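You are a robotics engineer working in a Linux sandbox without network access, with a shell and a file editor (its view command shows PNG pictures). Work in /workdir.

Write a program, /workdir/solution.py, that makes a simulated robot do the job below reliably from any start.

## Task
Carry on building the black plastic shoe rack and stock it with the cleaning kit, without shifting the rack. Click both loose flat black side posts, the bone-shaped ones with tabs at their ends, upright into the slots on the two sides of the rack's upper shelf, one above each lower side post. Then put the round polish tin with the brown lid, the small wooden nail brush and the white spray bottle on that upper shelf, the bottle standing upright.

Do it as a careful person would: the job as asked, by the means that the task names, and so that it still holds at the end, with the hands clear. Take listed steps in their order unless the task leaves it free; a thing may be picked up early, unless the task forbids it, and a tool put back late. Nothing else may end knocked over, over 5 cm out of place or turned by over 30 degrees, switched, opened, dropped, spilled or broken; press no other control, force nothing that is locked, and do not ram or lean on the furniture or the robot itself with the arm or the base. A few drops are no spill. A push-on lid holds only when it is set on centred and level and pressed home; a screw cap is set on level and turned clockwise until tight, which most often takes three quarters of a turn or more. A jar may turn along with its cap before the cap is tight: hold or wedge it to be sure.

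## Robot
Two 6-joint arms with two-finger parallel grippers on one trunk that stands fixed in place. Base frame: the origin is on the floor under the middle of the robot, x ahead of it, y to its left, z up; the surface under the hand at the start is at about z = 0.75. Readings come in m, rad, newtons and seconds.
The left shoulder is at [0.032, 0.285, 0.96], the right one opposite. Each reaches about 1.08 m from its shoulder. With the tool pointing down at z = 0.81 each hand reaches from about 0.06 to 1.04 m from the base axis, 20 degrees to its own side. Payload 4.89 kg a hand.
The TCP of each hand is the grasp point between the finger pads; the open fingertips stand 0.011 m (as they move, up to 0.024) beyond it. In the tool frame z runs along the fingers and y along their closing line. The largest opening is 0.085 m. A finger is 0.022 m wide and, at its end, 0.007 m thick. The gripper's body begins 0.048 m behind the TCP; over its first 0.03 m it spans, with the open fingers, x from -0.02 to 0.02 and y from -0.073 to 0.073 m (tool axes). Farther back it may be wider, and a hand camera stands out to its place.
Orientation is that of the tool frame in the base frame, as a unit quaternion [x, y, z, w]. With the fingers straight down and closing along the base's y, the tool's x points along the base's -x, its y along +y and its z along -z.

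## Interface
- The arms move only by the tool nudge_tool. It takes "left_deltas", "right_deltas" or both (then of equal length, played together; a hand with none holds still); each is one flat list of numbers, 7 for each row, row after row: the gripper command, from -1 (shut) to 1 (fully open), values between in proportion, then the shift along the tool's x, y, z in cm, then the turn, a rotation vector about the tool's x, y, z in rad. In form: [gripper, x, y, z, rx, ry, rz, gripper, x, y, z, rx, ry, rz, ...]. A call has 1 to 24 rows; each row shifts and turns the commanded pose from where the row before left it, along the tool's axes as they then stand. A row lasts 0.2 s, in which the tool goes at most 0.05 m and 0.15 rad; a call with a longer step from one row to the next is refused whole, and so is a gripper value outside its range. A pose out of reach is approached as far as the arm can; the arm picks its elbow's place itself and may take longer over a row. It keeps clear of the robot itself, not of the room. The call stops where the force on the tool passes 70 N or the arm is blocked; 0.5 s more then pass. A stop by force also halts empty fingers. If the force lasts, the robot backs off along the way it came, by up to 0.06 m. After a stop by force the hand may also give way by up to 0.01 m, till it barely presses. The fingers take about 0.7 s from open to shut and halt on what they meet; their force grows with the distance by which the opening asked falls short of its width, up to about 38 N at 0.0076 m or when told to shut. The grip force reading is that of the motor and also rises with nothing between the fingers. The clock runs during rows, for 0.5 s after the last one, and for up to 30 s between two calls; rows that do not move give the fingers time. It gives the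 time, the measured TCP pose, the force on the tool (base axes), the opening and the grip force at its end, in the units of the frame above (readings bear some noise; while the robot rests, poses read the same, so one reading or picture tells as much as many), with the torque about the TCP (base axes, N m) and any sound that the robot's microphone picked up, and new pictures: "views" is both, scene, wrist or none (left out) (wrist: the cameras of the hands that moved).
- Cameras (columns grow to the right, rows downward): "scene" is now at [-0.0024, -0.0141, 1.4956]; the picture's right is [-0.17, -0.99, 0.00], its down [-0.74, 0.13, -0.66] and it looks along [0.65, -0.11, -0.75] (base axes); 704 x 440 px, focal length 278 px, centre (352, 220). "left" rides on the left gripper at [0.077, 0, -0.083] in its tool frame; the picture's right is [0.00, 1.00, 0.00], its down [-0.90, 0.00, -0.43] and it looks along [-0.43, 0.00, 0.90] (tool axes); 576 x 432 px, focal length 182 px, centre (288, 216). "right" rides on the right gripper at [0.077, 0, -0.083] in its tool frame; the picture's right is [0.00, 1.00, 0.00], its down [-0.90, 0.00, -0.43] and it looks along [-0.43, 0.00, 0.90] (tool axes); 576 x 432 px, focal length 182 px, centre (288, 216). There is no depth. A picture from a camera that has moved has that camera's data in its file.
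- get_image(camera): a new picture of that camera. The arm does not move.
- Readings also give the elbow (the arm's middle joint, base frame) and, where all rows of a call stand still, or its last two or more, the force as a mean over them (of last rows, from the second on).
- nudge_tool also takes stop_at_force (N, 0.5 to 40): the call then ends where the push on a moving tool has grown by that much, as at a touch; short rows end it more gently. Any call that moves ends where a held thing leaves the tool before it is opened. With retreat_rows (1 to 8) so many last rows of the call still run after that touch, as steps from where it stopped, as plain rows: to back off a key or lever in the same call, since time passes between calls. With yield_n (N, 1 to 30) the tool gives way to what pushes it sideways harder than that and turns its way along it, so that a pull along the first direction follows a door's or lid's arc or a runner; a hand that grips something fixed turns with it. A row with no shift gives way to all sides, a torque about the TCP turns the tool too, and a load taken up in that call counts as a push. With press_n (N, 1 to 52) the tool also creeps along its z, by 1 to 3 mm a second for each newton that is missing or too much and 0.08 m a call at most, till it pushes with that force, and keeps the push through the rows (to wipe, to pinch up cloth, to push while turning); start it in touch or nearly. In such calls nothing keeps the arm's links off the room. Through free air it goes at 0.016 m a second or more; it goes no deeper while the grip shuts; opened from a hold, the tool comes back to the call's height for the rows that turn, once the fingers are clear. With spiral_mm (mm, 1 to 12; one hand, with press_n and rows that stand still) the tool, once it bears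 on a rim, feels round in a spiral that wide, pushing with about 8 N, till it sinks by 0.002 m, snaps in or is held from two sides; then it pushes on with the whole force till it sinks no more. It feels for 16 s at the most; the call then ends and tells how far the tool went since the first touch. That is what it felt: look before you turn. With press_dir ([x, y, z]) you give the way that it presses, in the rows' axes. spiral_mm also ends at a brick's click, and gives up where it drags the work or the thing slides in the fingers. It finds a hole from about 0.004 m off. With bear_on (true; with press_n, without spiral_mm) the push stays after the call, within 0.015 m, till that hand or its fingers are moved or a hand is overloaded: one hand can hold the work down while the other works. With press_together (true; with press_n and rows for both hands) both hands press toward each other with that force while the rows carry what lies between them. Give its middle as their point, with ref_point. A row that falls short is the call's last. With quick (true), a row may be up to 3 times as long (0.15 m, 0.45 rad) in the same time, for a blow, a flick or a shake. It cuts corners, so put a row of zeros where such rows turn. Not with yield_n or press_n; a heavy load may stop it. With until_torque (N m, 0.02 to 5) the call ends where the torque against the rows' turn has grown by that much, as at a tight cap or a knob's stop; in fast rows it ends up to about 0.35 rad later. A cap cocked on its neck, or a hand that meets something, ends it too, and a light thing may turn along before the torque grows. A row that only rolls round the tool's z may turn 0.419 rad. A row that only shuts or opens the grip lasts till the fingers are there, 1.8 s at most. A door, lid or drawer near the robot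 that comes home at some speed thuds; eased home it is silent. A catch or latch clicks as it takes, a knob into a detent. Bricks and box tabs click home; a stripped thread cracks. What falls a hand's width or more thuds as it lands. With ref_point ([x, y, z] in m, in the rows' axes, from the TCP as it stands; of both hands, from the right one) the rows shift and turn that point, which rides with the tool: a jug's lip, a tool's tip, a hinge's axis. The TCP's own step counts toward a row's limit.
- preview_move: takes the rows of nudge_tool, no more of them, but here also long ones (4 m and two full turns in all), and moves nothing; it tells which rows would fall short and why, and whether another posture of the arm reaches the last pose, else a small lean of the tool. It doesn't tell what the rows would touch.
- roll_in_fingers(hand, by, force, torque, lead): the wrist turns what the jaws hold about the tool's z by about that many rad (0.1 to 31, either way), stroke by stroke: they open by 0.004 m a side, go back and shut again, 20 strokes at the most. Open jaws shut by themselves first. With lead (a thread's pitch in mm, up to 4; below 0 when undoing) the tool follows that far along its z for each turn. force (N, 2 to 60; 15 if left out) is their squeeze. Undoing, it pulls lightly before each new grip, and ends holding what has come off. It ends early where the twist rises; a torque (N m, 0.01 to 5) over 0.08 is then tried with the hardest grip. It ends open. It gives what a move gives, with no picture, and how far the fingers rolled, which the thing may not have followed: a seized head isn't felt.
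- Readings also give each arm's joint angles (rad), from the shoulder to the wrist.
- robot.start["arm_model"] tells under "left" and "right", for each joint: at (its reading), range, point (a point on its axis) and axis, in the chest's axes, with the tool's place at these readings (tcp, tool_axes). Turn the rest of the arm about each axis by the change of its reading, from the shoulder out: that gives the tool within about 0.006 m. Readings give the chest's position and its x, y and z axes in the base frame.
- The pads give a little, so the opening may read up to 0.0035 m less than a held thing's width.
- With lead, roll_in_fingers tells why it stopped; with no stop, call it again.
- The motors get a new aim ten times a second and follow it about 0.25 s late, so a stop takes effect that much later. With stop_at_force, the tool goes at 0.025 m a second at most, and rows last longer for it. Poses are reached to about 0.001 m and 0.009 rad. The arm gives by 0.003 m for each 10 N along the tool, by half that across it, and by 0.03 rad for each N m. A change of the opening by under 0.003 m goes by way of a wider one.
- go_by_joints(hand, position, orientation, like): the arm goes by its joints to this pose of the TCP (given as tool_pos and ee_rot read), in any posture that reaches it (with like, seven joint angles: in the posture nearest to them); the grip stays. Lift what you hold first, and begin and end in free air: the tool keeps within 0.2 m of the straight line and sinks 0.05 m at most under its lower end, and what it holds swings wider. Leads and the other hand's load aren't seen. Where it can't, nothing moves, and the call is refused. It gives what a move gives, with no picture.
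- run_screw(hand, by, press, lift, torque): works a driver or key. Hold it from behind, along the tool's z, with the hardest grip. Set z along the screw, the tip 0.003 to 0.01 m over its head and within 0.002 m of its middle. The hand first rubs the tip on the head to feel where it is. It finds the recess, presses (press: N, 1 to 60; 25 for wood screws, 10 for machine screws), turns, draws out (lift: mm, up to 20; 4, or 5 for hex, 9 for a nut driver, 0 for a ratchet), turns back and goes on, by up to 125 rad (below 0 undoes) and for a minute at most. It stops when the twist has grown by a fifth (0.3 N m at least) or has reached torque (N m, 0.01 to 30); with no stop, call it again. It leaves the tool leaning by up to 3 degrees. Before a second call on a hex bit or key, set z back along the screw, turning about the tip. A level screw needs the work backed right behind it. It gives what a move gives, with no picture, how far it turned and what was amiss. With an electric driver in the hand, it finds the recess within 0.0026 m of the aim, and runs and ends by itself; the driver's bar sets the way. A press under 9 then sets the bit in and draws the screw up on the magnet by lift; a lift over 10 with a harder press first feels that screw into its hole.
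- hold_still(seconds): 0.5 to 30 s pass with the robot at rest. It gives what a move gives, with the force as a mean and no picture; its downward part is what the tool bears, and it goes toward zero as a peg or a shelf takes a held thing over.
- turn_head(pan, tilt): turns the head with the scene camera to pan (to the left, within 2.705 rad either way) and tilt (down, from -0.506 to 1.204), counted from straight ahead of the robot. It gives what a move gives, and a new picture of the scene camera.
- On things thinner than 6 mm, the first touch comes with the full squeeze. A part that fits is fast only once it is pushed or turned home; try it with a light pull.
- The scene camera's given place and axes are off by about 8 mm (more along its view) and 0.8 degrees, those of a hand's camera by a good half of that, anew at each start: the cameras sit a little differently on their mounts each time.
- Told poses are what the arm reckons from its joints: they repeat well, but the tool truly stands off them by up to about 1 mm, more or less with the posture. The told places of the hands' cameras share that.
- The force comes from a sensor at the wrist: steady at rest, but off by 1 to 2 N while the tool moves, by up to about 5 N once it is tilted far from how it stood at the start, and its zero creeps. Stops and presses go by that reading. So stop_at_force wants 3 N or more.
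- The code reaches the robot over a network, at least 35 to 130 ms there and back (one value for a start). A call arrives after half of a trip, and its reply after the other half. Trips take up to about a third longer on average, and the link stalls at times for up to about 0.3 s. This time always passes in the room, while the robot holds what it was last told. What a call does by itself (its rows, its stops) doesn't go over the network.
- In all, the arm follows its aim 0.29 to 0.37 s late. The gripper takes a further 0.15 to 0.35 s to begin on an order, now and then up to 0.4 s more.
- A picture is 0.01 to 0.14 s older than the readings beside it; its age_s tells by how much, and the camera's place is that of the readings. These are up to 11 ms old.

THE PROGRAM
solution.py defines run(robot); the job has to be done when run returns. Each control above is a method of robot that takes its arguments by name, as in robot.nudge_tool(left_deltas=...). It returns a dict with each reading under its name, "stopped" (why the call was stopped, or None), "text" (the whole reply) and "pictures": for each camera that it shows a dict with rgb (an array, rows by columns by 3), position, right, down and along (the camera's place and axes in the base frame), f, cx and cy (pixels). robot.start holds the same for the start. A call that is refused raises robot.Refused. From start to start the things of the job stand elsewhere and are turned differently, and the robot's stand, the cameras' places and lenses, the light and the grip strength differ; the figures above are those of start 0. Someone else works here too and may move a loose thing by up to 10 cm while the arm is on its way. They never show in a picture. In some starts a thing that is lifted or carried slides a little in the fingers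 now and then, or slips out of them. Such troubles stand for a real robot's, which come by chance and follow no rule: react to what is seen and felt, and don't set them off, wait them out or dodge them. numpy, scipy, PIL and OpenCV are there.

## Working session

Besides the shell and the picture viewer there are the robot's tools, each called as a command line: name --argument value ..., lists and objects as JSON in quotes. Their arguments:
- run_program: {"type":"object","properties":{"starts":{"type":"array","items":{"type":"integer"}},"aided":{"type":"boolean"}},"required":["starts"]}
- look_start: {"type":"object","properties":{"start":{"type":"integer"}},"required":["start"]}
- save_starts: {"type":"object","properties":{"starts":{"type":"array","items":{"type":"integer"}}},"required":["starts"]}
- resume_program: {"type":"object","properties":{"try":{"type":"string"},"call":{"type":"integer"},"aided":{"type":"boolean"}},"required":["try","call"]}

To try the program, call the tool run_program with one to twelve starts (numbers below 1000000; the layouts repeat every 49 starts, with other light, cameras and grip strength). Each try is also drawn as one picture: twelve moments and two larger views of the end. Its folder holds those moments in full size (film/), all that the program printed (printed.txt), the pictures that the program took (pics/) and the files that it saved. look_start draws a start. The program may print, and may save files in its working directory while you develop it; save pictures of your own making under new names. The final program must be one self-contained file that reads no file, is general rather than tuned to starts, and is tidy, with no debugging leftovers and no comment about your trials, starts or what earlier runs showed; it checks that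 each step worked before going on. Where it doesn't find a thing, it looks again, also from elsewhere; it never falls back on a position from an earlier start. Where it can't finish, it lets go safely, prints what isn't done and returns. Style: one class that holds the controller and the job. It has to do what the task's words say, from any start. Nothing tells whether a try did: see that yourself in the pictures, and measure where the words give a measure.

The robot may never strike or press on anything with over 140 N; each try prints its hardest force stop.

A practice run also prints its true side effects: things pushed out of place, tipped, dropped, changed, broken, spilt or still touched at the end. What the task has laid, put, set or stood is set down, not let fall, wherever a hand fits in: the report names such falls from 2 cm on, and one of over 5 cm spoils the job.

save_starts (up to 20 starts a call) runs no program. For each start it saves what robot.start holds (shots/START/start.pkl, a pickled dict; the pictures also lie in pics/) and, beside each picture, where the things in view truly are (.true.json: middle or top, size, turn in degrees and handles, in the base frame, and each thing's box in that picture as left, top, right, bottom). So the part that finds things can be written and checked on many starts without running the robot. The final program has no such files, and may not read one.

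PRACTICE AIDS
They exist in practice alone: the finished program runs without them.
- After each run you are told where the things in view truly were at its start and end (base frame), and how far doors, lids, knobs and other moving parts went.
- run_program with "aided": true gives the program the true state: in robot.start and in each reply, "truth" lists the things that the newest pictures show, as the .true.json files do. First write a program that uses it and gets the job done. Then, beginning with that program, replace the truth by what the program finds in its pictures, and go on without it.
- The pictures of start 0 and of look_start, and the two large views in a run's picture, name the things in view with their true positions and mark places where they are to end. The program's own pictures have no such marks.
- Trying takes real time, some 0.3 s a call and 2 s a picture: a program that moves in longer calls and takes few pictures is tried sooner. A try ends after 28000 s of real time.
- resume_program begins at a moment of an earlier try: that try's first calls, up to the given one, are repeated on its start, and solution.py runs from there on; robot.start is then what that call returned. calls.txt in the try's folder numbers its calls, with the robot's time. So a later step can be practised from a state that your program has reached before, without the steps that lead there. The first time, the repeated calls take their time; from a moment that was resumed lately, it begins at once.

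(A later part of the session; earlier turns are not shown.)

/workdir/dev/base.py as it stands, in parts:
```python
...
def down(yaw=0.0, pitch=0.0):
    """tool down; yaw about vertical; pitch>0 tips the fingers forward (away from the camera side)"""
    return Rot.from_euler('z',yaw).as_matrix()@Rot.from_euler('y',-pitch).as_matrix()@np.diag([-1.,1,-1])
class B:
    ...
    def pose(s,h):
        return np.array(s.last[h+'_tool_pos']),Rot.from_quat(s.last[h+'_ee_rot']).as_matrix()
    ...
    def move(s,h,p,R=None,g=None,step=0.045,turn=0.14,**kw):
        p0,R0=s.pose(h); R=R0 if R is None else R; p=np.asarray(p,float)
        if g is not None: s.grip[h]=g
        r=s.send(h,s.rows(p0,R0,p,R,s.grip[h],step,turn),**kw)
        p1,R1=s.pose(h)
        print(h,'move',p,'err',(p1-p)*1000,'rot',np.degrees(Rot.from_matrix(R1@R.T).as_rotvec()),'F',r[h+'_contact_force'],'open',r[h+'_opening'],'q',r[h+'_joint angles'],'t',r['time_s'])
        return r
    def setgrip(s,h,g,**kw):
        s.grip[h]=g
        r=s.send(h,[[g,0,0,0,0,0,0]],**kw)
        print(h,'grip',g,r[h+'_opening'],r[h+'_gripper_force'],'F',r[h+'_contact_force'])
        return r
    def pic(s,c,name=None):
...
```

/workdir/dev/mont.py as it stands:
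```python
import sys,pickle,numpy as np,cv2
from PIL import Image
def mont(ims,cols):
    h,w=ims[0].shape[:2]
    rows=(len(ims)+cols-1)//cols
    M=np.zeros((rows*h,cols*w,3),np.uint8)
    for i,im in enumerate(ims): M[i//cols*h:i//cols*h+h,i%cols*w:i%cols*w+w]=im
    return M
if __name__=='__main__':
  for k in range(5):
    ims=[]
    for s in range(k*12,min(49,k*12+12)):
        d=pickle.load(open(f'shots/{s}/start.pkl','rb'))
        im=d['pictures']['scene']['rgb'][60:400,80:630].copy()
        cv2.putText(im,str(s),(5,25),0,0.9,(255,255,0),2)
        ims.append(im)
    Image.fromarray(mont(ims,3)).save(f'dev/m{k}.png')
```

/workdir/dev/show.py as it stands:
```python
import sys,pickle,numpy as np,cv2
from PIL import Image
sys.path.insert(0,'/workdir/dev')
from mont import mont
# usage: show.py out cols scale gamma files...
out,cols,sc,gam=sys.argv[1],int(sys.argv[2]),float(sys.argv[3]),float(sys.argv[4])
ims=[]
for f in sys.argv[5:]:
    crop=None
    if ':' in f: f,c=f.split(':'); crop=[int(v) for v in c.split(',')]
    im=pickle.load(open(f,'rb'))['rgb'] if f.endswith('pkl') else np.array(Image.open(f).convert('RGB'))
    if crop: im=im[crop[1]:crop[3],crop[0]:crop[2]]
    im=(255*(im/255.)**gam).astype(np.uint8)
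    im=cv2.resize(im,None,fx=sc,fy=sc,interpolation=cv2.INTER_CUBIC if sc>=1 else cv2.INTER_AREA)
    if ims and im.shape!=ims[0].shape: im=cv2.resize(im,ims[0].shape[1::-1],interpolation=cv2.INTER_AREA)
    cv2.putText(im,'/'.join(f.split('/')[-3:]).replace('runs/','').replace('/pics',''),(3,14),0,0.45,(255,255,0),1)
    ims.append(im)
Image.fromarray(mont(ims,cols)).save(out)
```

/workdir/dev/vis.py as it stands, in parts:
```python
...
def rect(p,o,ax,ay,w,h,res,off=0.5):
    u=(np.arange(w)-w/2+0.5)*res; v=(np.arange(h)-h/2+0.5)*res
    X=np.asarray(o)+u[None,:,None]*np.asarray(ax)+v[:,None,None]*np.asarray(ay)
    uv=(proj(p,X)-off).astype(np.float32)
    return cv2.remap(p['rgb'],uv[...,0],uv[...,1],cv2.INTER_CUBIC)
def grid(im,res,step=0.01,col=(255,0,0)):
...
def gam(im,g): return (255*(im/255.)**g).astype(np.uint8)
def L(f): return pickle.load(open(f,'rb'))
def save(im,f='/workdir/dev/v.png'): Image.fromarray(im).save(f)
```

View /workdir/dev/v.png

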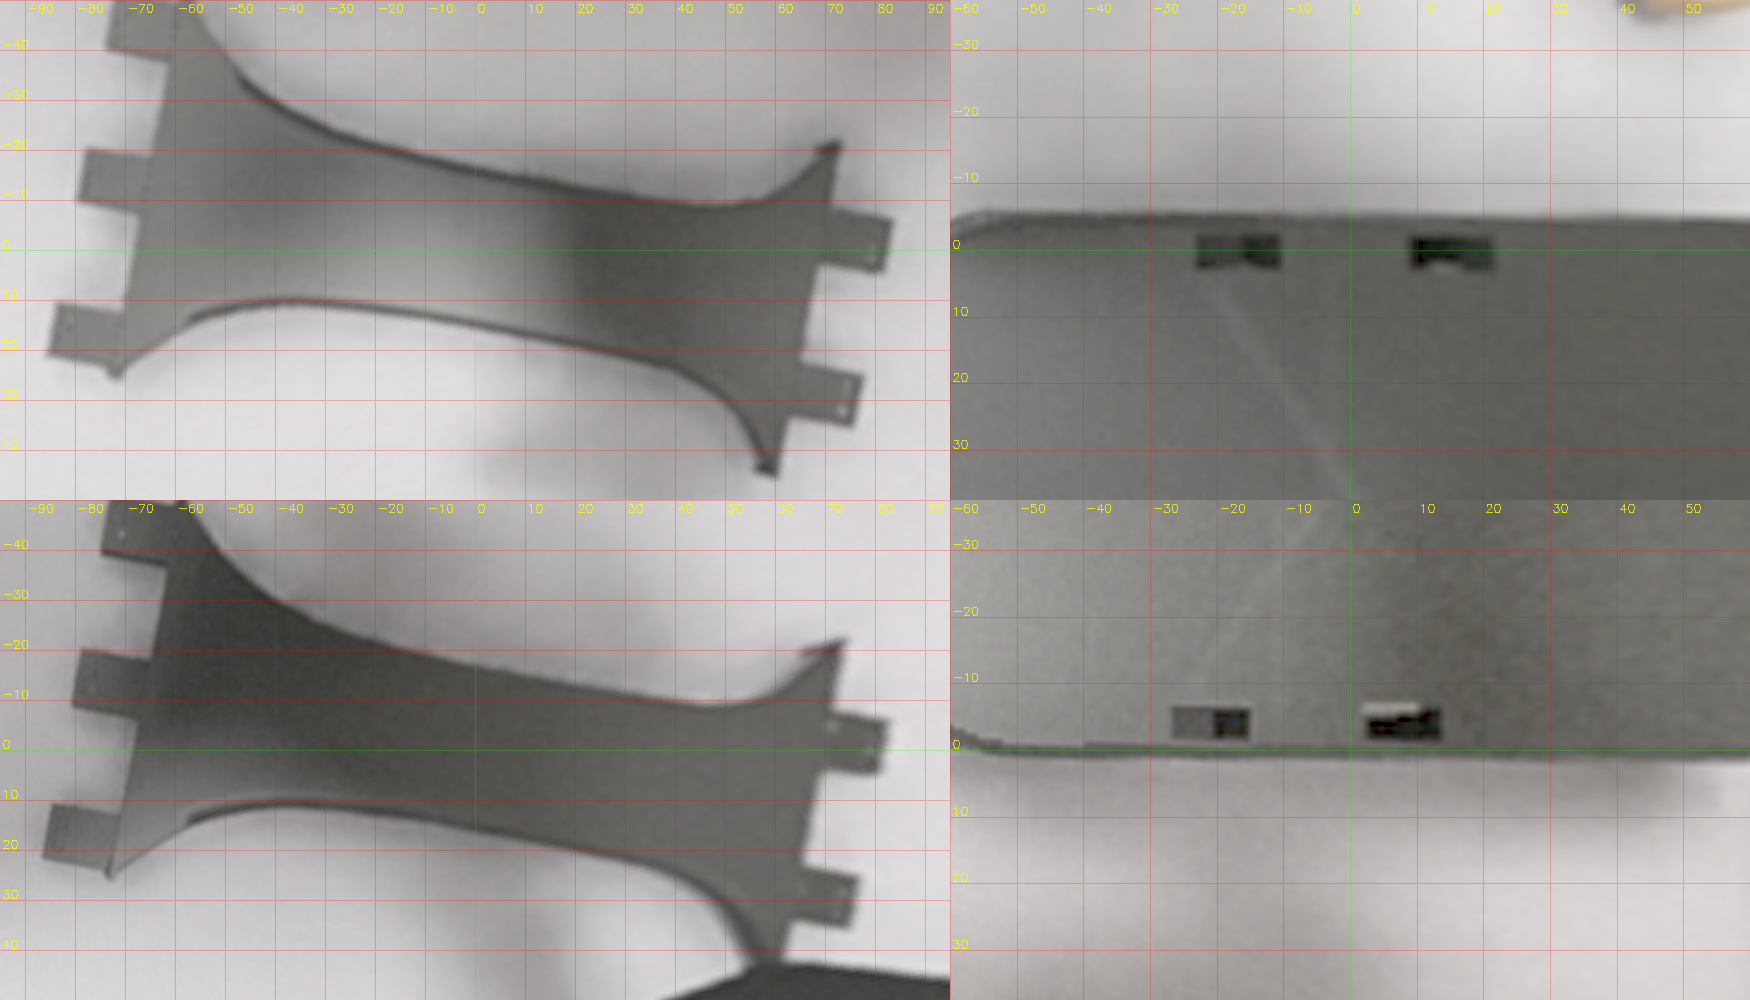

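```bash
cd /workdir/dev && cat > kin.py <<'E'
import numpy as np
RANGE=np.array([[-2.96706, 2.96706], [-1.65806, 1.95477], [0.03491, 2.86234], [-1.15192, 4.76475], [-2.96706, 2.96706], [-3.05433, 3.05433]])
def ik(h,p,R,flip=1):
    m=np.array([1,-1 if h=='left' else 1,1.])
    z=R[:,2]*m; x=R[:,0]*m
    c=p*m-0.242*z-np.array([0.06,-0.42,0.96])
    r=np.hypot(c[0],c[1])
    q1=np.arctan2(c[1],c[0])-np.arcsin(0.134/r)
    a=np.array([-np.sin(q1),np.cos(q1),0]); rad=np.array([np.cos(q1),np.sin(q1),0])
    q5=flip*np.arccos(z@a)
    e=np.cross(z,a)/np.sin(q5)
    w=c-0.1*e; wr,wz=w@rad,w[2]
    d=(wr**2+wz**2-0.425**2-0.392**2)/(2*0.425*0.392)
    if abs(d)>1: return None
    q3=np.arccos(d)
    q2=np.arctan2(wr,wz)-np.arctan2(0.392*np.sin(q3),0.425+0.392*np.cos(q3))
    phi=np.arctan2(-e[2],e@rad)
    q4=(q2+q3-phi+1.3)%(2*np.pi)-1.3
    q6=np.arctan2(np.cross(-e,x)@z,-e@x)
    return np.array([q1,q2,q3,q4,q5,q6])
E
cat > t2.py <<'E'
from base import *
from kin import *
print(ik('left',np.array([0.79,0.12,0.87]),down(np.radians(-90),1.2)),'[-0.084, 0.874, 1.4, 2.053, 0.377, -1.81]')
print(ik('left',np.array([0.489,0.193,0.82]),down(np.radians(10),-0.44)),'[0.14, 0.428, 1.894, 1.897, 1.438, 0.291]')
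for al in (0,15,25,35,45):
  for opt in 'AB':
    print('alpha',al,opt)
    for dx,dy in((-.05,-.05),(.05,-.05),(-.05,.05),(.05,.05)):
        out=[]
        for h,y,s in(('left',0.042,1),('right',-0.2,-1)):
            R=down(np.radians(2+90*s),-np.radians(90-al)) if opt=='A' else down(np.radians(2-90*s),np.radians(90-al))
            q=ik(h,np.array([0.787+dx,y+dy,0.98]),R)
            out.append(None if q is None else np.round(q,2))
        print('   ',dx,dy,*out)
E
python3 t2.py
```

```text
[-0.082   0.873   1.4052  2.0706  0.3793 -1.7939] [-0.084, 0.874, 1.4, 2.053, 0.377, -1.81]
[0.1382 0.427  1.8932 1.899  1.4394 0.2846] [0.14, 0.428, 1.894, 1.897, 1.438, 0.291]
alpha 0 A
    -0.05 -0.05 [0.08 1.14 1.15 3.86 0.11 3.14] [-0.3   0.85  1.15  0.42  0.34  0.  ]
    0.05 -0.05 [0.07 1.4  0.58 3.54 0.1  3.14] [-0.26  1.15  0.55  0.13  0.3   0.  ]
    -0.05 0.05 [-0.07  0.81  1.21  0.46  0.04  0.  ] [-0.16  0.84  1.16  0.43  0.19  0.  ]
    0.05 0.05 [-0.06  1.09  0.67  0.2   0.03  0.  ] [-0.14  1.14  0.57  0.14  0.17  0.  ]
alpha 0 B
    -0.05 -0.05 [ 0.08  1.14  1.15  3.86  0.11 -0.  ] [-0.3   0.85  1.15  0.42  0.34 -3.14]
    0.05 -0.05 [ 0.07  1.4   0.58  3.54  0.1  -0.  ] [-0.26  1.15  0.55  0.13  0.3  -3.14]
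    -0.05 0.05 [-0.07  0.81  1.21  0.46  0.04 -3.14] [-0.16  0.84  1.16  0.43  0.19 -3.14]
    0.05 0.05 [-0.06  1.09  0.67  0.2   0.03 -3.14] [-0.14  1.14  0.57  0.14  0.17 -3.14]
alpha 15 A
    -0.05 -0.05 [0.09 0.78 1.51 2.73 0.29 2.02] [-0.29  0.66  1.38  1.17  0.41  0.66]
    0.05 -0.05 [0.08 0.97 1.13 2.49 0.28 1.98] [-0.25  0.89  0.96  1.05  0.39  0.72]
    -0.05 0.05 [-0.06  0.65  1.6   2.16  0.26  1.48] [-0.14  0.64  1.47  1.53  0.32  0.96]
    0.05 0.05 [-0.05  0.85  1.22  2.02  0.26  1.51] [-0.13  0.86  1.08  1.41  0.31  1.01]
alpha 15 B
    -0.05 -0.05 [ 0.09  0.78  1.51  2.73  0.29 -1.12] [-0.29  0.66  1.38  1.17  0.41 -2.48]
    0.05 -0.05 [ 0.08  0.97  1.13  2.49  0.28 -1.16] [-0.25  0.89  0.96  1.05  0.39 -2.42]
    -0.05 0.05 [-0.06  0.65  1.6   2.16  0.26 -1.67] [-0.14  0.64  1.47  1.53  0.32 -2.18]
    0.05 0.05 [-0.05  0.85  1.22  2.02  0.26 -1.64] [-0.13  0.86  1.08  1.41  0.31 -2.13]
alpha 25 A
    -0.05 -0.05 [0.11 0.71 1.49 2.5  0.46 1.9 ] [-0.27  0.6   1.44  1.47  0.53  0.93]
    0.05 -0.05 [0.1  0.91 1.1  2.28 0.45 1.87] [-0.23  0.83  1.04  1.35  0.51  0.99]
    -0.05 0.05 [-0.04  0.61  1.57  2.18  0.44  1.56] [-0.12  0.6   1.5   1.77  0.46  1.21]
    0.05 0.05 [-0.03  0.82  1.19  2.02  0.44  1.58] [-0.11  0.82  1.1   1.64  0.46  1.25]
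alpha 25 B
    -0.05 -0.05 [ 0.11  0.71  1.49  2.5   0.46 -1.24] [-0.27  0.6   1.44  1.47  0.53 -2.21]
    0.05 -0.05 [ 0.1   0.91  1.1   2.28  0.45 -1.27] [-0.23  0.83  1.04  1.35  0.51 -2.15]
    -0.05 0.05 [-0.04  0.61  1.57  2.18  0.44 -1.58] [-0.12  0.6   1.5   1.77  0.46 -1.93]
    0.05 0.05 [-0.03  0.82  1.19  2.02  0.44 -1.57] [-0.11  0.82  1.1   1.64  0.46 -1.9 ]
alpha 35 A
    -0.05 -0.05 [0.14 0.66 1.44 2.35 0.63 1.87] [-0.24  0.55  1.46  1.64  0.66  1.12]
    0.05 -0.05 [0.12 0.88 1.04 2.14 0.63 1.84] [-0.21  0.79  1.06  1.52  0.65  1.16]
    -0.05 0.05 [-0.01  0.58  1.53  2.15  0.61  1.62] [-0.09  0.57  1.48  1.87  0.62  1.35]
    0.05 0.05 [-0.01  0.8   1.14  1.98  0.61  1.62] [-0.08  0.8   1.09  1.72  0.62  1.37]
alpha 35 B
    -0.05 -0.05 [ 0.14  0.66  1.44  2.35  0.63 -1.27] [-0.24  0.55  1.46  1.64  0.66 -2.02]
    0.05 -0.05 [ 0.12  0.88  1.04  2.14  0.63 -1.3 ] [-0.21  0.79  1.06  1.52  0.65 -1.98]
    -0.05 0.05 [-0.01  0.58  1.53  2.15  0.61 -1.52] [-0.09  0.57  1.48  1.87  0.62 -1.79]
    0.05 0.05 [-0.01  0.8   1.14  1.98  0.61 -1.52] [-0.08  0.8   1.09  1.72  0.62 -1.77]
alpha 45 A
    -0.05 -0.05 [0.18 0.64 1.38 2.23 0.81 1.87] [-0.2   0.52  1.45  1.75  0.81  1.25]
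    0.05 -0.05 [0.16 0.87 0.96 2.02 0.8  1.84] [-0.17  0.76  1.06  1.61  0.81  1.28]
    -0.05 0.05 [0.03 0.56 1.48 2.1  0.79 1.67] [-0.05  0.55  1.45  1.91  0.79  1.45]
    0.05 0.05 [0.03 0.79 1.08 1.93 0.79 1.66] [-0.04  0.78  1.05  1.76  0.79  1.46]
alpha 45 B
    -0.05 -0.05 [ 0.18  0.64  1.38  2.23  0.81 -1.27] [-0.2   0.52  1.45  1.75  0.81 -1.9 ]
    0.05 -0.05 [ 0.16  0.87  0.96  2.02  0.8  -1.3 ] [-0.17  0.76  1.06  1.61  0.81 -1.86]
    -0.05 0.05 [ 0.03  0.56  1.48  2.1   0.79 -1.47] [-0.05  0.55  1.45  1.91  0.79 -1.69]
    0.05 0.05 [ 0.03  0.79  1.08  1.93  0.79 -1.48] [-0.04  0.78  1.05  1.76  0.79 -1.68]
```

```bash
cd /workdir/dev && cat > t1.py <<'E'
from vis import *
R='../runs/004_start0/'
a=np.radians(-20)
ims=[]
for n in 'bc':
    p=L(R+f'p_postL_{n}.pkl')
    ims.append(grid(gam(rect(p,[0.489,0.193,0.757],[np.cos(a),np.sin(a),0],[np.sin(a),-np.cos(a),0],1200,600,0.00015),0.6),0.00015))
save(np.vstack(ims))
E
python3 t1.py
cd /workdir; cat > dev/e2.py <<'E'
def run(robot):
    b=B(robot)
    rad=np.radians
    al=rad(18)
    yaw=rad(-20); u=np.array([np.cos(yaw),np.sin(yaw),0])
    c=np.array([0.489,0.193,0.75])
    b.move('left',[0.53,0.2,0.86],down(0,-0.44)); b.pic('left','cal')
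    R=down(yaw,al)
    g=c+0.015*u
    b.move('left',g+[0,0,0.06],R,g=0.3); b.pic('left','pre')
    b.move('left',g+[0,0,0.032],R,g=0.0)
    b.move('left',g+[0,0,0.0],R,stop_at_force=4,step=0.005); print(b.last['text'])
    p,_=b.pose('left')
    b.move('left',p+[0,0,0.002],R); b.pic('left','touch')
    b.setgrip('left',-1); b.pic('left','grip')
    b.move('left',p+[0,0,0.03],R); b.pic('left','lift')
    b.move('left',[0.55,0.2,1.0],R)
    Ri=down(rad(92),-(np.pi/2-al))
    b.move('left',[0.7,0.12,1.02],Ri); b.pic('left','up'); b.pic('scene','s1')
    b.move('left',[0.784,0.005,1.0],Ri); b.pic('left','over'); b.pic('scene','s2')
    b.move('right',[0.78,-0.17,1.0],down(rad(-90),-0.9)); b.pic('right','side')
E
cat dev/base.py dev/e2.py > solution.py
```

```text
(no output)
```

View /workdir/dev/v.png

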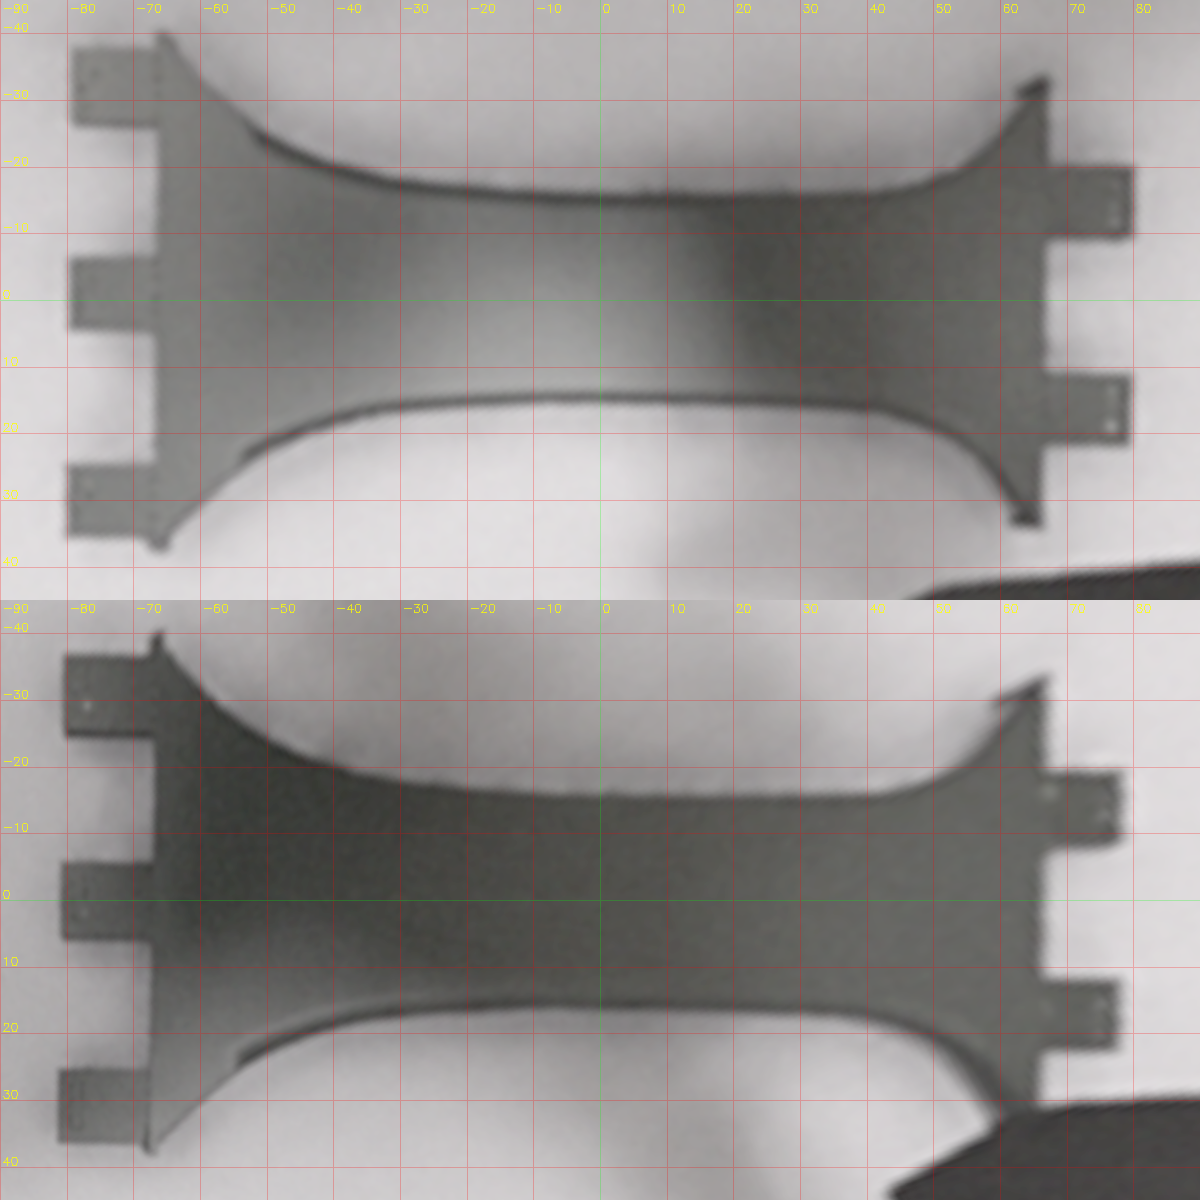

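run_program --starts '[0]' --aided true

```text
start 0: the program ran to its end; ended at 22 s after 21 calls; force stops 0; side effects: post left is still touched; picture: runs/005_start0/film.png
truly, at the start (base frame, m): middle rack shelf middle [0.842, -0.127, 0.906], turned -88.0 degrees; brown shoe polish tin middle [0.67, 0.32, 0.76], turned -90.0 degrees; middle rack shelf top [0.842, -0.127, 0.915], turned -88.0 degrees; nail brush middle [0.958, 0.113, 0.767], turned -87.0 degrees; shoe cleaner spray bottle middle [0.496, -0.115, 0.872], turned 30.0 degrees; spray trigger middle [0.473, -0.129, 0.948], turned to -0.0 degrees (shut 0.0, open 20.0); loose side post middle [0.489, 0.193, 0.754], turned -80.0 degrees
truly, at the end (base frame, m): middle rack shelf middle [0.842, -0.127, 0.906], turned -88.0 degrees; brown shoe polish tin middle [0.67, 0.32, 0.76], turned -90.0 degrees; middle rack shelf top [0.842, -0.127, 0.915], turned -88.0 degrees; nail brush middle [0.958, 0.113, 0.767], turned -87.0 degrees; shoe cleaner spray bottle middle [0.496, -0.115, 0.872], turned 30.0 degrees; loose side post middle [0.785, -0.016, 1.015], turned -88.0 degrees; lower side post middle [0.784, -0.008, 0.832], turned -88.0 degrees; lower side post middle [0.791, -0.25, 0.832], turned -88.0 degrees; bottom rack shelf middle [0.841, -0.127, 0.758], turned -88.0 degrees; spray trigger middle [0.473, -0.129, 0.948], turned to -0.0 degrees (shut 0.0, open 20.0); brown polish lid middle [0.67, 0.32, 0.769], turned -90.0 degrees; loose side post middle [0.487, -0.365, 0.754], turned 110.0 degrees
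truly, parts that move: spray trigger turns from 0 (shut) to 20 (open) degrees: -0 at the start, -0 to -0 on the way, -0 at the end
] F [-1.0, -0.7, -0.1] open 0.0424 q [0.187, 0.421, 0.0, 2.368, 3.103, 1.524, -0.152] t 6.1
STOP stopped in row 4 (left hand): the force on the tool changed by as much as was asked; the commanded pose now lies on the row's line, as far along as the tool got
left move [0.5031 0.1879 0.75  ] err [ 0.1046  0.0303 24.4   ] rot [ 0.0836 -0.2321  0.0897] F [-0.3, -1.2, 0.8] open 0.0424 q [0.187, 0.442, 0.0, 2.37, 3.124, 1.522, -0.154] t 7.5
time_s: 7.5
left_tool_pos: [0.5032, 0.1879, 0.7744]
left_ee_rot: [0.171, 0.973, -0.026, 0.156]
left_contact_force: [-0.3, -1.2, 0.8]
left_wrist_torque: [0.11, -0.13, 0.09]
left_opening: 0.0424
left_gripper_force: 0.7
left_joint angles: [0.187, 0.442, 0.0, 2.37, 3.124, 1.522, -0.154]
left_elbow: [0.2369, 0.379, 1.3438]
right_tool_pos: [0.4956, -0.2622, 1.226]
right_ee_rot: [0.0, 1.0, 0.0, 0.0]
right_contact_force: [0.3, 0.1, 0.1]
right_wrist_torque: [-0.01, 0.03, 0.01]
right_opening: 0.0852
right_gripper_force: 0.0
right_joint angles: [0.054, -0.093, 0.0, 1.445, 1.353, 1.571, 0.054]
right_elbow: [0.0201, -0.4149, 1.3831]
left joints allow a turn about the tool's z of: [2.793, -3.142]
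chest position: [-0.0002, -0.0002, 0.9599]
chest axes: [[1.0, 0.0, 0.0], [0.0, 1.0, 0.0], [0.0, 0.0, 1.0]]
head pan, tilt: [-0.168, 0.855]
stopped in row 4 (left hand): the force on the tool changed by as much as was asked; the commanded pose now lies on the row's line, as far along as the tool got
left move [0.5032 0.1879 0.7764] err [ 0.2  0.1 -0.1] rot [-0.3277  0.2819 -0.4766] F [-1.0, -0.8, -0.5] open 0.0424 q [0.182, 0.433, 0.0, 2.368, 3.108, 1.511, -0.166] t 8.4
left grip -1 0.0424 32.8 F [-0.4, -1.3, -0.4]
left move [0.5032 0.1879 0.8044] err [-0.3  0.   0. ] rot [-0.2095  0.1643  0.1389] F [-1.0, -1.3, -0.9] open 0.0424 q [0.183, 0.346, 0.0, 2.361, 3.014, 1.517, -0.155] t 11.0
left move [0.55 0.2  1.  ] err [-1.1 -0.6  0.5] rot [ 0.2343 -0.0289  0.1011] F [-0.6, -1.0, -1.3] open 0.0424 q [0.143, 0.002, 0.0, 2.059, 2.37, 1.51, -0.195] t 12.9
left move [0.7  0.12 1.02] err [ 0.7 -0.2  0.8] rot [-0.0497 -0.2876 -0.1897] F [-2.8, -3.1, -0.1] open 0.0424 q [-0.101, 0.489, 0.0, 1.676, 1.957, 0.319, 1.346] t 17.0
left move [0.784 0.005 1.   ] err [ 0.  -0.4 -0.5] rot [-0.1032  0.0448  0.2702] F [-2.8, -3.1, 0.2] open 0.0424 q [0.072, 0.796, 0.0, 1.354, 2.471, 0.332, 1.909] t 18.8
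right move [ 0.78 -0.17  1.  ] err [ 0.6 -0.1  0.4] rot [0.0429 0.1458 0.0704] F [-0.6, 0.7, 0.6] open 0.0852 q [-0.103, 0.618, 0.0, 1.325, 1.812, 0.677, 1.405] t 22.2
```

```bash
cd /workdir; R=runs/005_start0; python3 dev/show.py dev/v.png 3 1 0.55 $R/p_{cal,pre,touch,grip,lift,up,over,side}.pkl $R/p_s2.pkl:200,80,440,260
```

```text
(no output)
```

View /workdir/dev/v.png

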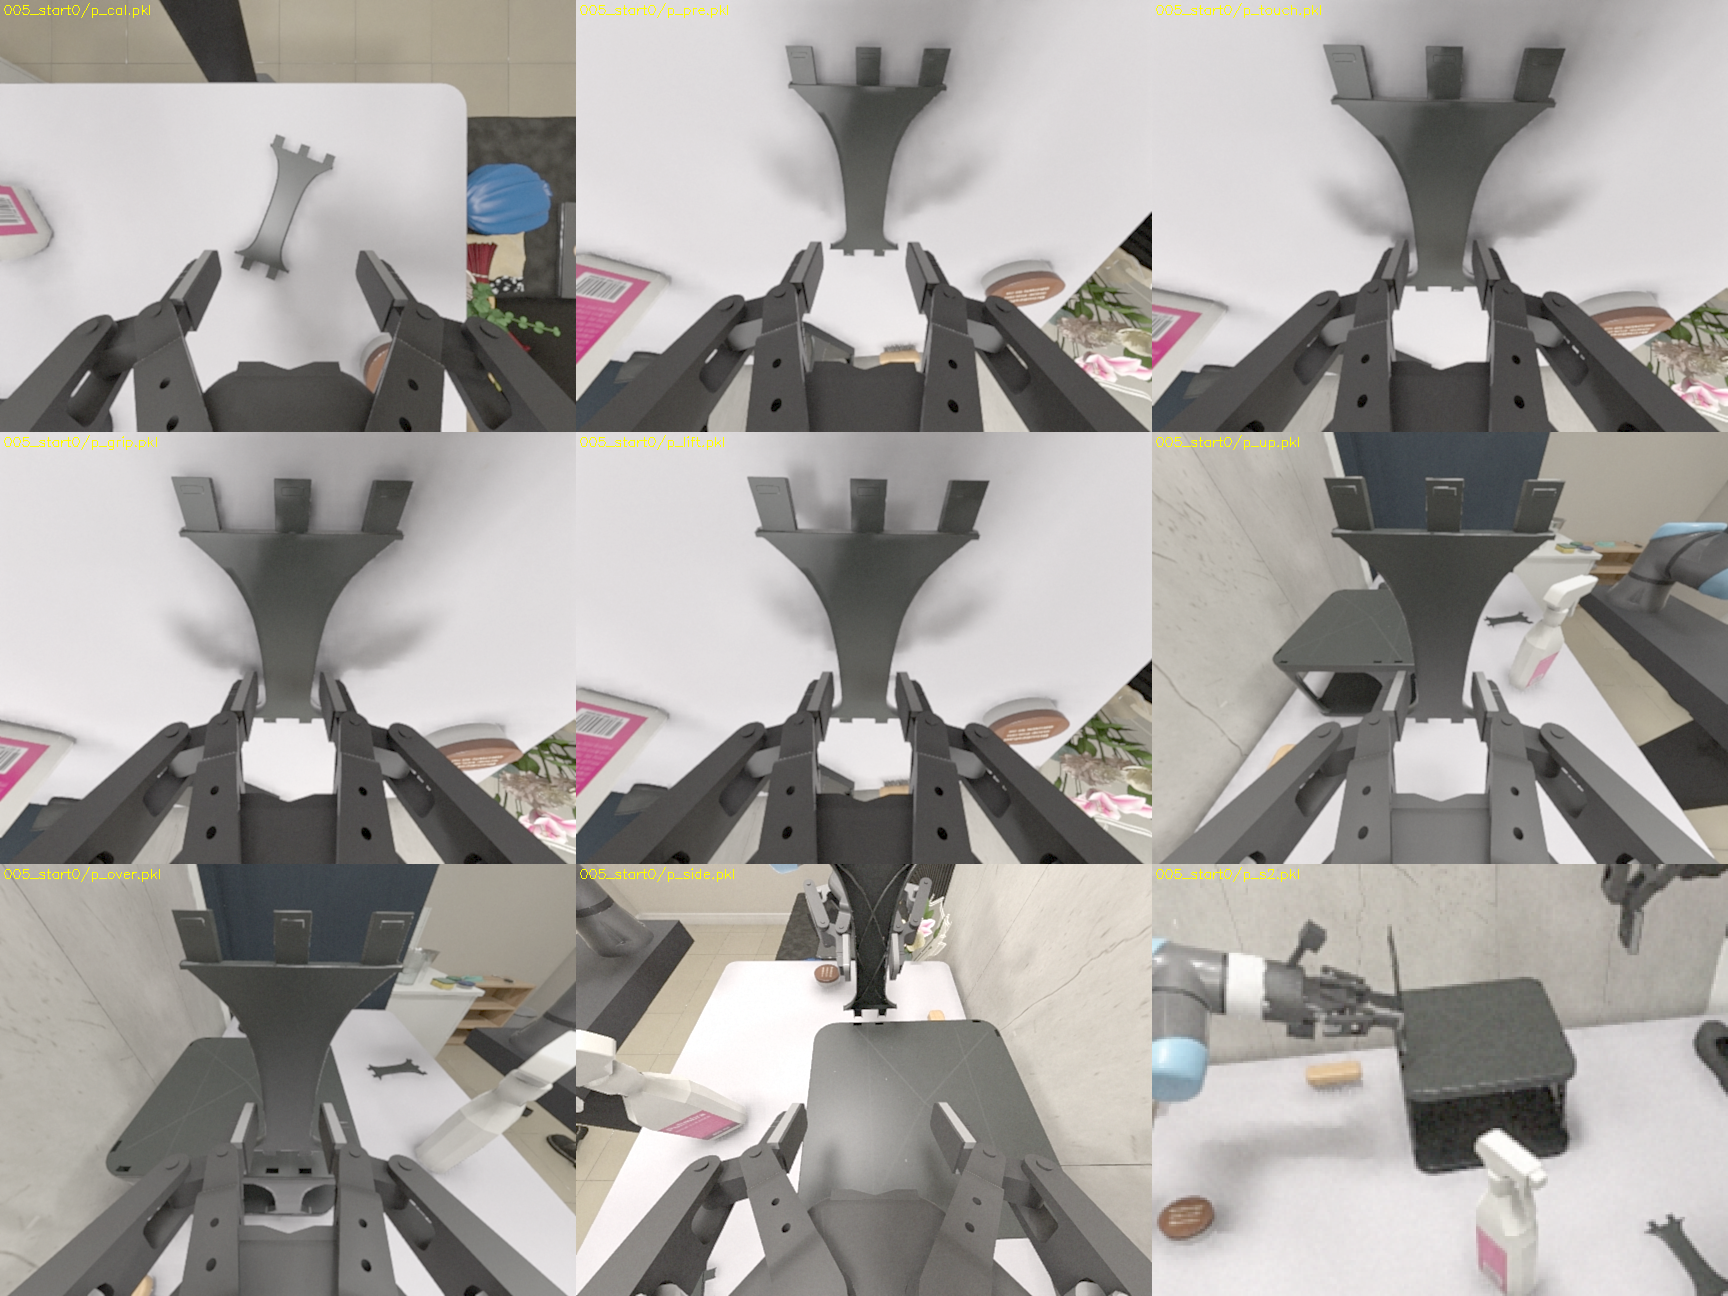

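```bash
cd /workdir; cat > dev/e3.py <<'E'
def run(robot):
    b=B(robot)
    rad=np.radians
    yaw=rad(-20); u=np.array([np.cos(yaw),np.sin(yaw),0])
    c=np.array([0.489,0.193,0.75])
    R=down(yaw,0)
    b.move('left',c+[0,0,0.06],R,g=0.8)
    for d in (0,10,20,30,-10,-20,-30):
        g=c+d/1000*u
        print('--- u',d)
        b.move('left',g+[0,0,0.024],R)
        b.setgrip('left',-1); b.pic('left',f'g{d}')
        print([t for t in b.last['truth'] if 'loose' in t['name']][:1])
        b.setgrip('left',0.6)
E
cat dev/base.py dev/e3.py > solution.py
```

```text
(no output)
```

run_program --starts '[0]' --aided true

```text
start 0: the program ran to its end; ended at 35 s after 29 calls; force stops 0; side effects: none; picture: runs/006_start0/film.png
truly, at the start (base frame, m): middle rack shelf middle [0.842, -0.127, 0.906], turned -88.0 degrees; brown shoe polish tin middle [0.67, 0.32, 0.76], turned -90.0 degrees; middle rack shelf top [0.842, -0.127, 0.915], turned -88.0 degrees; nail brush middle [0.958, 0.113, 0.767], turned -87.0 degrees; shoe cleaner spray bottle middle [0.496, -0.115, 0.872], turned 30.0 degrees; spray trigger middle [0.473, -0.129, 0.948], turned to -0.0 degrees (shut 0.0, open 20.0); loose side post middle [0.489, 0.193, 0.754], turned -80.0 degrees
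truly, at the end (base frame, m): middle rack shelf middle [0.842, -0.127, 0.906], turned -88.0 degrees; brown shoe polish tin middle [0.67, 0.32, 0.76], turned -90.0 degrees; middle rack shelf top [0.842, -0.127, 0.915], turned -88.0 degrees; nail brush middle [0.958, 0.113, 0.767], turned -87.0 degrees; shoe cleaner spray bottle middle [0.496, -0.115, 0.872], turned 30.0 degrees; loose side post middle [0.49, 0.193, 0.754], turned -20.0 degrees; brown polish lid middle [0.67, 0.32, 0.769], turned -90.0 degrees; spray trigger middle [0.473, -0.129, 0.948], turned to -0.0 degrees (shut 0.0, open 20.0); lower side post middle [0.784, -0.008, 0.832], turned -88.0 degrees
truly, parts that move: spray trigger turns from 0 (shut) to 20 (open) degrees: -0 at the start, -0 to -0 on the way, -0 at the end
 -0.6   ] rot [-0.0199 -0.1128  0.077 ] F [-0.5, 0.1, 0.3] open 0.0684 q [0.211, 0.414, 0.0, 2.175, 2.59, 1.571, -0.136] t 8.3
left grip -1 0.0432 37.7 F [-0.2, 0.0, 0.3]
[{'name': 'loose side post', 'centre': [0.489, 0.193, 0.754], 'size': [0.008, 0.077, 0.159], 'yaw': 138.0, 'tilt': 90, 'foot_top_z': [0.75, 0.758]}]
left grip 0.6 0.068 0.1 F [-0.2, -0.2, 0.3]
--- u 20
left move [0.5078 0.1862 0.774 ] err [ 0.0061  0.0404 -0.2   ] rot [ 0.      0.     -0.0359] F [-0.2, -0.5, 0.0] open 0.068 q [0.213, 0.429, 0.0, 2.147, 2.576, 1.571, -0.136] t 13.1
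left grip -1 0.0428 37.6 F [-0.3, 0.0, -0.2]
[{'name': 'loose side post', 'centre': [0.489, 0.193, 0.754], 'size': [0.008, 0.077, 0.159], 'yaw': 76.0, 'tilt': 90, 'foot_top_z': [0.75, 0.758]}]
left grip 0.6 0.0684 0.0 F [0.0, 0.0, -0.2]
--- u 30
left move [0.5172 0.1827 0.774 ] err [-0.1908  0.5606 -0.5   ] rot [ 0.0398  0.2256 -0.0359] F [-0.6, 0.3, 0.0] open 0.0684 q [0.215, 0.443, 0.0, 2.117, 2.557, 1.571, -0.136] t 17.7
left grip -1 0.042 37.6 F [-0.2, 0.0, -0.5]
[{'name': 'loose side post', 'centre': [0.489, 0.193, 0.754], 'size': [0.008, 0.077, 0.159], 'yaw': 173.0, 'tilt': 90, 'foot_top_z': [0.75, 0.758]}]
left grip 0.6 0.0676 0.2 F [-0.2, 0.2, -0.2]
--- u -10
left move [0.4796 0.1964 0.774 ] err [ 0.2969 -0.3202 -0.1   ] rot [-0.1725 -0.3186 -0.0359] F [0.2, -0.1, 0.1] open 0.0676 q [0.204, 0.382, 0.0, 2.234, 2.625, 1.571, -0.145] t 22.4
left grip -1 0.0444 37.3 F [0.1, 0.1, 0.1]
[{'name': 'loose side post', 'centre': [0.489, 0.193, 0.754], 'size': [0.008, 0.077, 0.159], 'yaw': -111.0, 'tilt': 90, 'foot_top_z': [0.75, 0.758]}]
left grip 0.6 0.068 0.1 F [0.1, 0.0, 0.1]
--- u -20
left move [0.4702 0.1998 0.774 ] err [-0.0061  0.3596  0.2   ] rot [ 0.0199  0.1128 -0.0359] F [0.2, -0.1, 0.1] open 0.068 q [0.201, 0.367, 0.0, 2.258, 2.621, 1.571, -0.15] t 27.2
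left grip -1 0.0448 37.7 F [0.3, 0.0, 0.0]
[{'name': 'loose side post', 'centre': [0.49, 0.193, 0.754], 'size': [0.008, 0.077, 0.159], 'yaw': 179.0, 'tilt': 90, 'foot_top_z': [0.75, 0.758]}]
left grip 0.6 0.0684 0.1 F [0.5, 0.0, 0.1]
--- u -30
left move [0.4608 0.2033 0.774 ] err [-0.4092  0.0394 -1.    ] rot [ 0.0199  0.1128 -0.0359] F [0.1, -0.2, 0.0] open 0.0684 q [0.197, 0.353, 0.0, 2.286, 2.637, 1.571, -0.152] t 31.8
left grip -1 0.0456 37.9 F [0.1, -0.5, 0.2]
[{'name': 'loose side post', 'centre': [0.49, 0.193, 0.754], 'size': [0.008, 0.077, 0.159], 'yaw': -129.0, 'tilt': 90, 'foot_top_z': [0.75, 0.758]}]
left grip 0.6 0.068 0.0 F [0.0, -0.6, 0.2]
```

```bash
cd /workdir; cat runs/005_start0/calls.txt | tail -5; cat > dev/e4.py <<'E'
def tr(b,name='loose'):
    print('   truth',[(t['centre'],t['yaw'],t['tilt']) for t in b.last['truth'] if 'centre' in t and (name in t['name'] or 'middle' in t['name'])])
def run(robot):
    b=B(robot); b.grip['left']=-1
    rad=np.radians
    al=rad(18)
    Ri=down(rad(92),-(np.pi/2-al))
    b.move('right',[0.784,-0.09,0.96],down(rad(-88),-0.9))
    b.move('left',[0.783,0.012,0.984],Ri,step=0.01); b.pic('left','a'); b.pic('right','ar'); tr(b)
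    d=Ri.T@[0,0,-1]
    b.last=robot.nudge_tool(left_deltas=[-1,0,0,0,0,0,0]*10,press_n=25,spiral_mm=3,press_dir=list(d),views='both')
    print(b.last['text']); tr(b)
    b.pic('left','b'); b.pic('right','br')
    p,R=b.pose('left')
    b.move('left',p+[0,0,0.004],R,step=0.001,stop_at_force=5); print(b.last['text']); b.pic('right','cr'); tr(b)
E
cat dev/base.py dev/e4.py > solution.py
```

```text
17 18.8 s nudge_tool
18 18.8 s get_image
19 18.9 s get_image
20 22.2 s nudge_tool
21 22.3 s get_image
```

resume_program --try "runs/005_start0" --call 20 --aided true

```text
start 0: the program ran to its end; ended at 31 s after 9 calls; force stops 0; side effects: post left is still touched; picture: runs/007_start0/film.png
truly, at the start (base frame, m): middle rack shelf middle [0.842, -0.127, 0.906], turned -88.0 degrees; brown shoe polish tin middle [0.67, 0.32, 0.76], turned -90.0 degrees; middle rack shelf top [0.842, -0.127, 0.915], turned -88.0 degrees; nail brush middle [0.958, 0.113, 0.767], turned -87.0 degrees; shoe cleaner spray bottle middle [0.496, -0.115, 0.872], turned 30.0 degrees; spray trigger middle [0.473, -0.129, 0.948], turned to -0.0 degrees (shut 0.0, open 20.0); loose side post middle [0.489, 0.193, 0.754], turned -80.0 degrees
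truly, at the end (base frame, m): middle rack shelf middle [0.841, -0.127, 0.908], turned -88.0 degrees; brown shoe polish tin middle [0.67, 0.32, 0.76], turned -90.0 degrees; middle rack shelf top [0.841, -0.127, 0.916], turned -88.0 degrees; nail brush middle [0.958, 0.113, 0.767], turned -87.0 degrees; shoe cleaner spray bottle middle [0.496, -0.115, 0.872], turned 30.0 degrees; loose side post middle [0.784, -0.008, 0.983], turned -88.0 degrees; lower side post middle [0.784, -0.006, 0.835], turned -88.0 degrees; lower side post middle [0.791, -0.249, 0.832], turned -88.0 degrees; bottom rack shelf middle [0.841, -0.125, 0.76], turned -88.0 degrees; lower corner post middle [0.946, -0.02, 0.835], turned -88.0 degrees; spray trigger middle [0.473, -0.129, 0.948], turned to -0.0 degrees (shut 0.0, open 20.0); brown polish lid middle [0.67, 0.32, 0.769], turned -90.0 degrees
truly, parts that move: spray trigger turns from 0 (shut) to 20 (open) degrees: -0 at the start, -0 to -0 on the way, -0 at the end
 [-0.1032  0.0448  0.2702] F [-2.5, -3.6, 0.5] open 0.0424 q [0.061, 0.806, 0.0, 1.374, 2.477, 0.326, 1.885] t 24.5
   truth [([0.842, -0.127, 0.906], -88.0, 0), ([0.784, -0.009, 1.0], -88.0, 1)]
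time_s: 28.4
left_tool_pos: [0.7828, 0.0129, 0.9633]
left_ee_rot: [0.569, -0.547, 0.441, 0.427]
left_contact_force: [-2.2, -4.9, 1.6]
left_mean force: [-2.52, -2.91, 7.05]
left_wrist_torque: [-0.12, -0.06, 0.37]
left_opening: 0.0424
left_gripper_force: 33.1
left_joint angles: [0.054, 0.864, 0.0, 1.386, 2.59, 0.265, 1.927]
left_elbow: [0.383, 0.396, 1.236]
right_tool_pos: [0.7836, -0.09, 0.9599]
right_ee_rot: [0.625, 0.648, 0.304, -0.311]
right_contact_force: [-0.6, 0.0, 0.9]
right_mean force: [-0.66, 0.09, 0.79]
right_wrist_torque: [-0.21, -0.06, -0.01]
right_opening: 0.0852
right_gripper_force: 0.0
right_joint angles: [0.009, 0.71, 0.0, 1.309, 1.993, 0.672, 1.532]
right_elbow: [0.337, -0.411, 1.2819]
left joints allow a turn about the tool's z of: [4.887, -1.047]
the left tool went since the first touch: [0.0002, 0.0006, -0.0022]
chest position: [-0.0002, -0.0002, 0.9599]
chest axes: [[1.0, -0.0001, 0.0], [0.0001, 1.0, 0.0], [0.0, 0.0, 1.0]]
head pan, tilt: [-0.168, 0.855]
heard: snap
stopped in row 10 (left hand): it sank and bears again, or is held from two sides; the commanded pose is now the measured one
   truth [([0.841, -0.127, 0.906], -88.0, 0), ([0.784, -0.008, 0.98], -88.0, 0)]
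left move [0.7828 0.0129 0.9673] err [ 0.3 -0.1 -0.9] rot [ 0.6961  0.0271 -0.1144] F [-2.9, -4.0, -2.5] open 0.0424 q [0.054, 0.853, 0.0, 1.382, 2.555, 0.276, 1.906] t 30.5
time_s: 30.5
left_tool_pos: [0.7831, 0.0128, 0.9664]
left_ee_rot: [0.571, -0.55, 0.437, 0.424]
left_contact_force: [-2.9, -4.0, -2.5]
left_wrist_torque: [0.12, -0.08, 0.33]
left_opening: 0.0424
left_gripper_force: 33.6
left_joint angles: [0.054, 0.853, 0.0, 1.382, 2.555, 0.276, 1.906]
left_elbow: [0.379, 0.395, 1.239]
right_tool_pos: [0.7836, -0.0899, 0.9598]
right_ee_rot: [0.625, 0.648, 0.304, -0.311]
right_contact_force: [-0.6, 0.0, 0.9]
right_wrist_torque: [-0.21, -0.06, -0.02]
right_opening: 0.0852
right_gripper_force: 0.0
right_joint angles: [0.009, 0.71, 0.0, 1.309, 1.993, 0.672, 1.532]
right_elbow: [0.337, -0.4101, 1.282]
left joints allow a turn about the tool's z of: [4.887, -1.047]
chest position: [-0.0002, -0.0002, 0.9599]
chest axes: [[1.0, 0.0, 0.0], [0.0, 1.0, 0.0], [0.0, 0.0, 1.0]]
head pan, tilt: [-0.168, 0.855]
   truth [([0.841, -0.127, 0.908], -88.0, 1), ([0.784, -0.008, 0.983], -88.0, 1)]
```

```bash
cd /workdir; R=runs/007_start0; python3 dev/show.py dev/v.png 2 5 0.6 $R/p_a.pkl:210,240,370,360 $R/p_b.pkl:210,240,370,360 $R/p_ar.pkl:220,60,380,180 $R/p_br.pkl:220,60,380,180
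```

```text
(no output)
```

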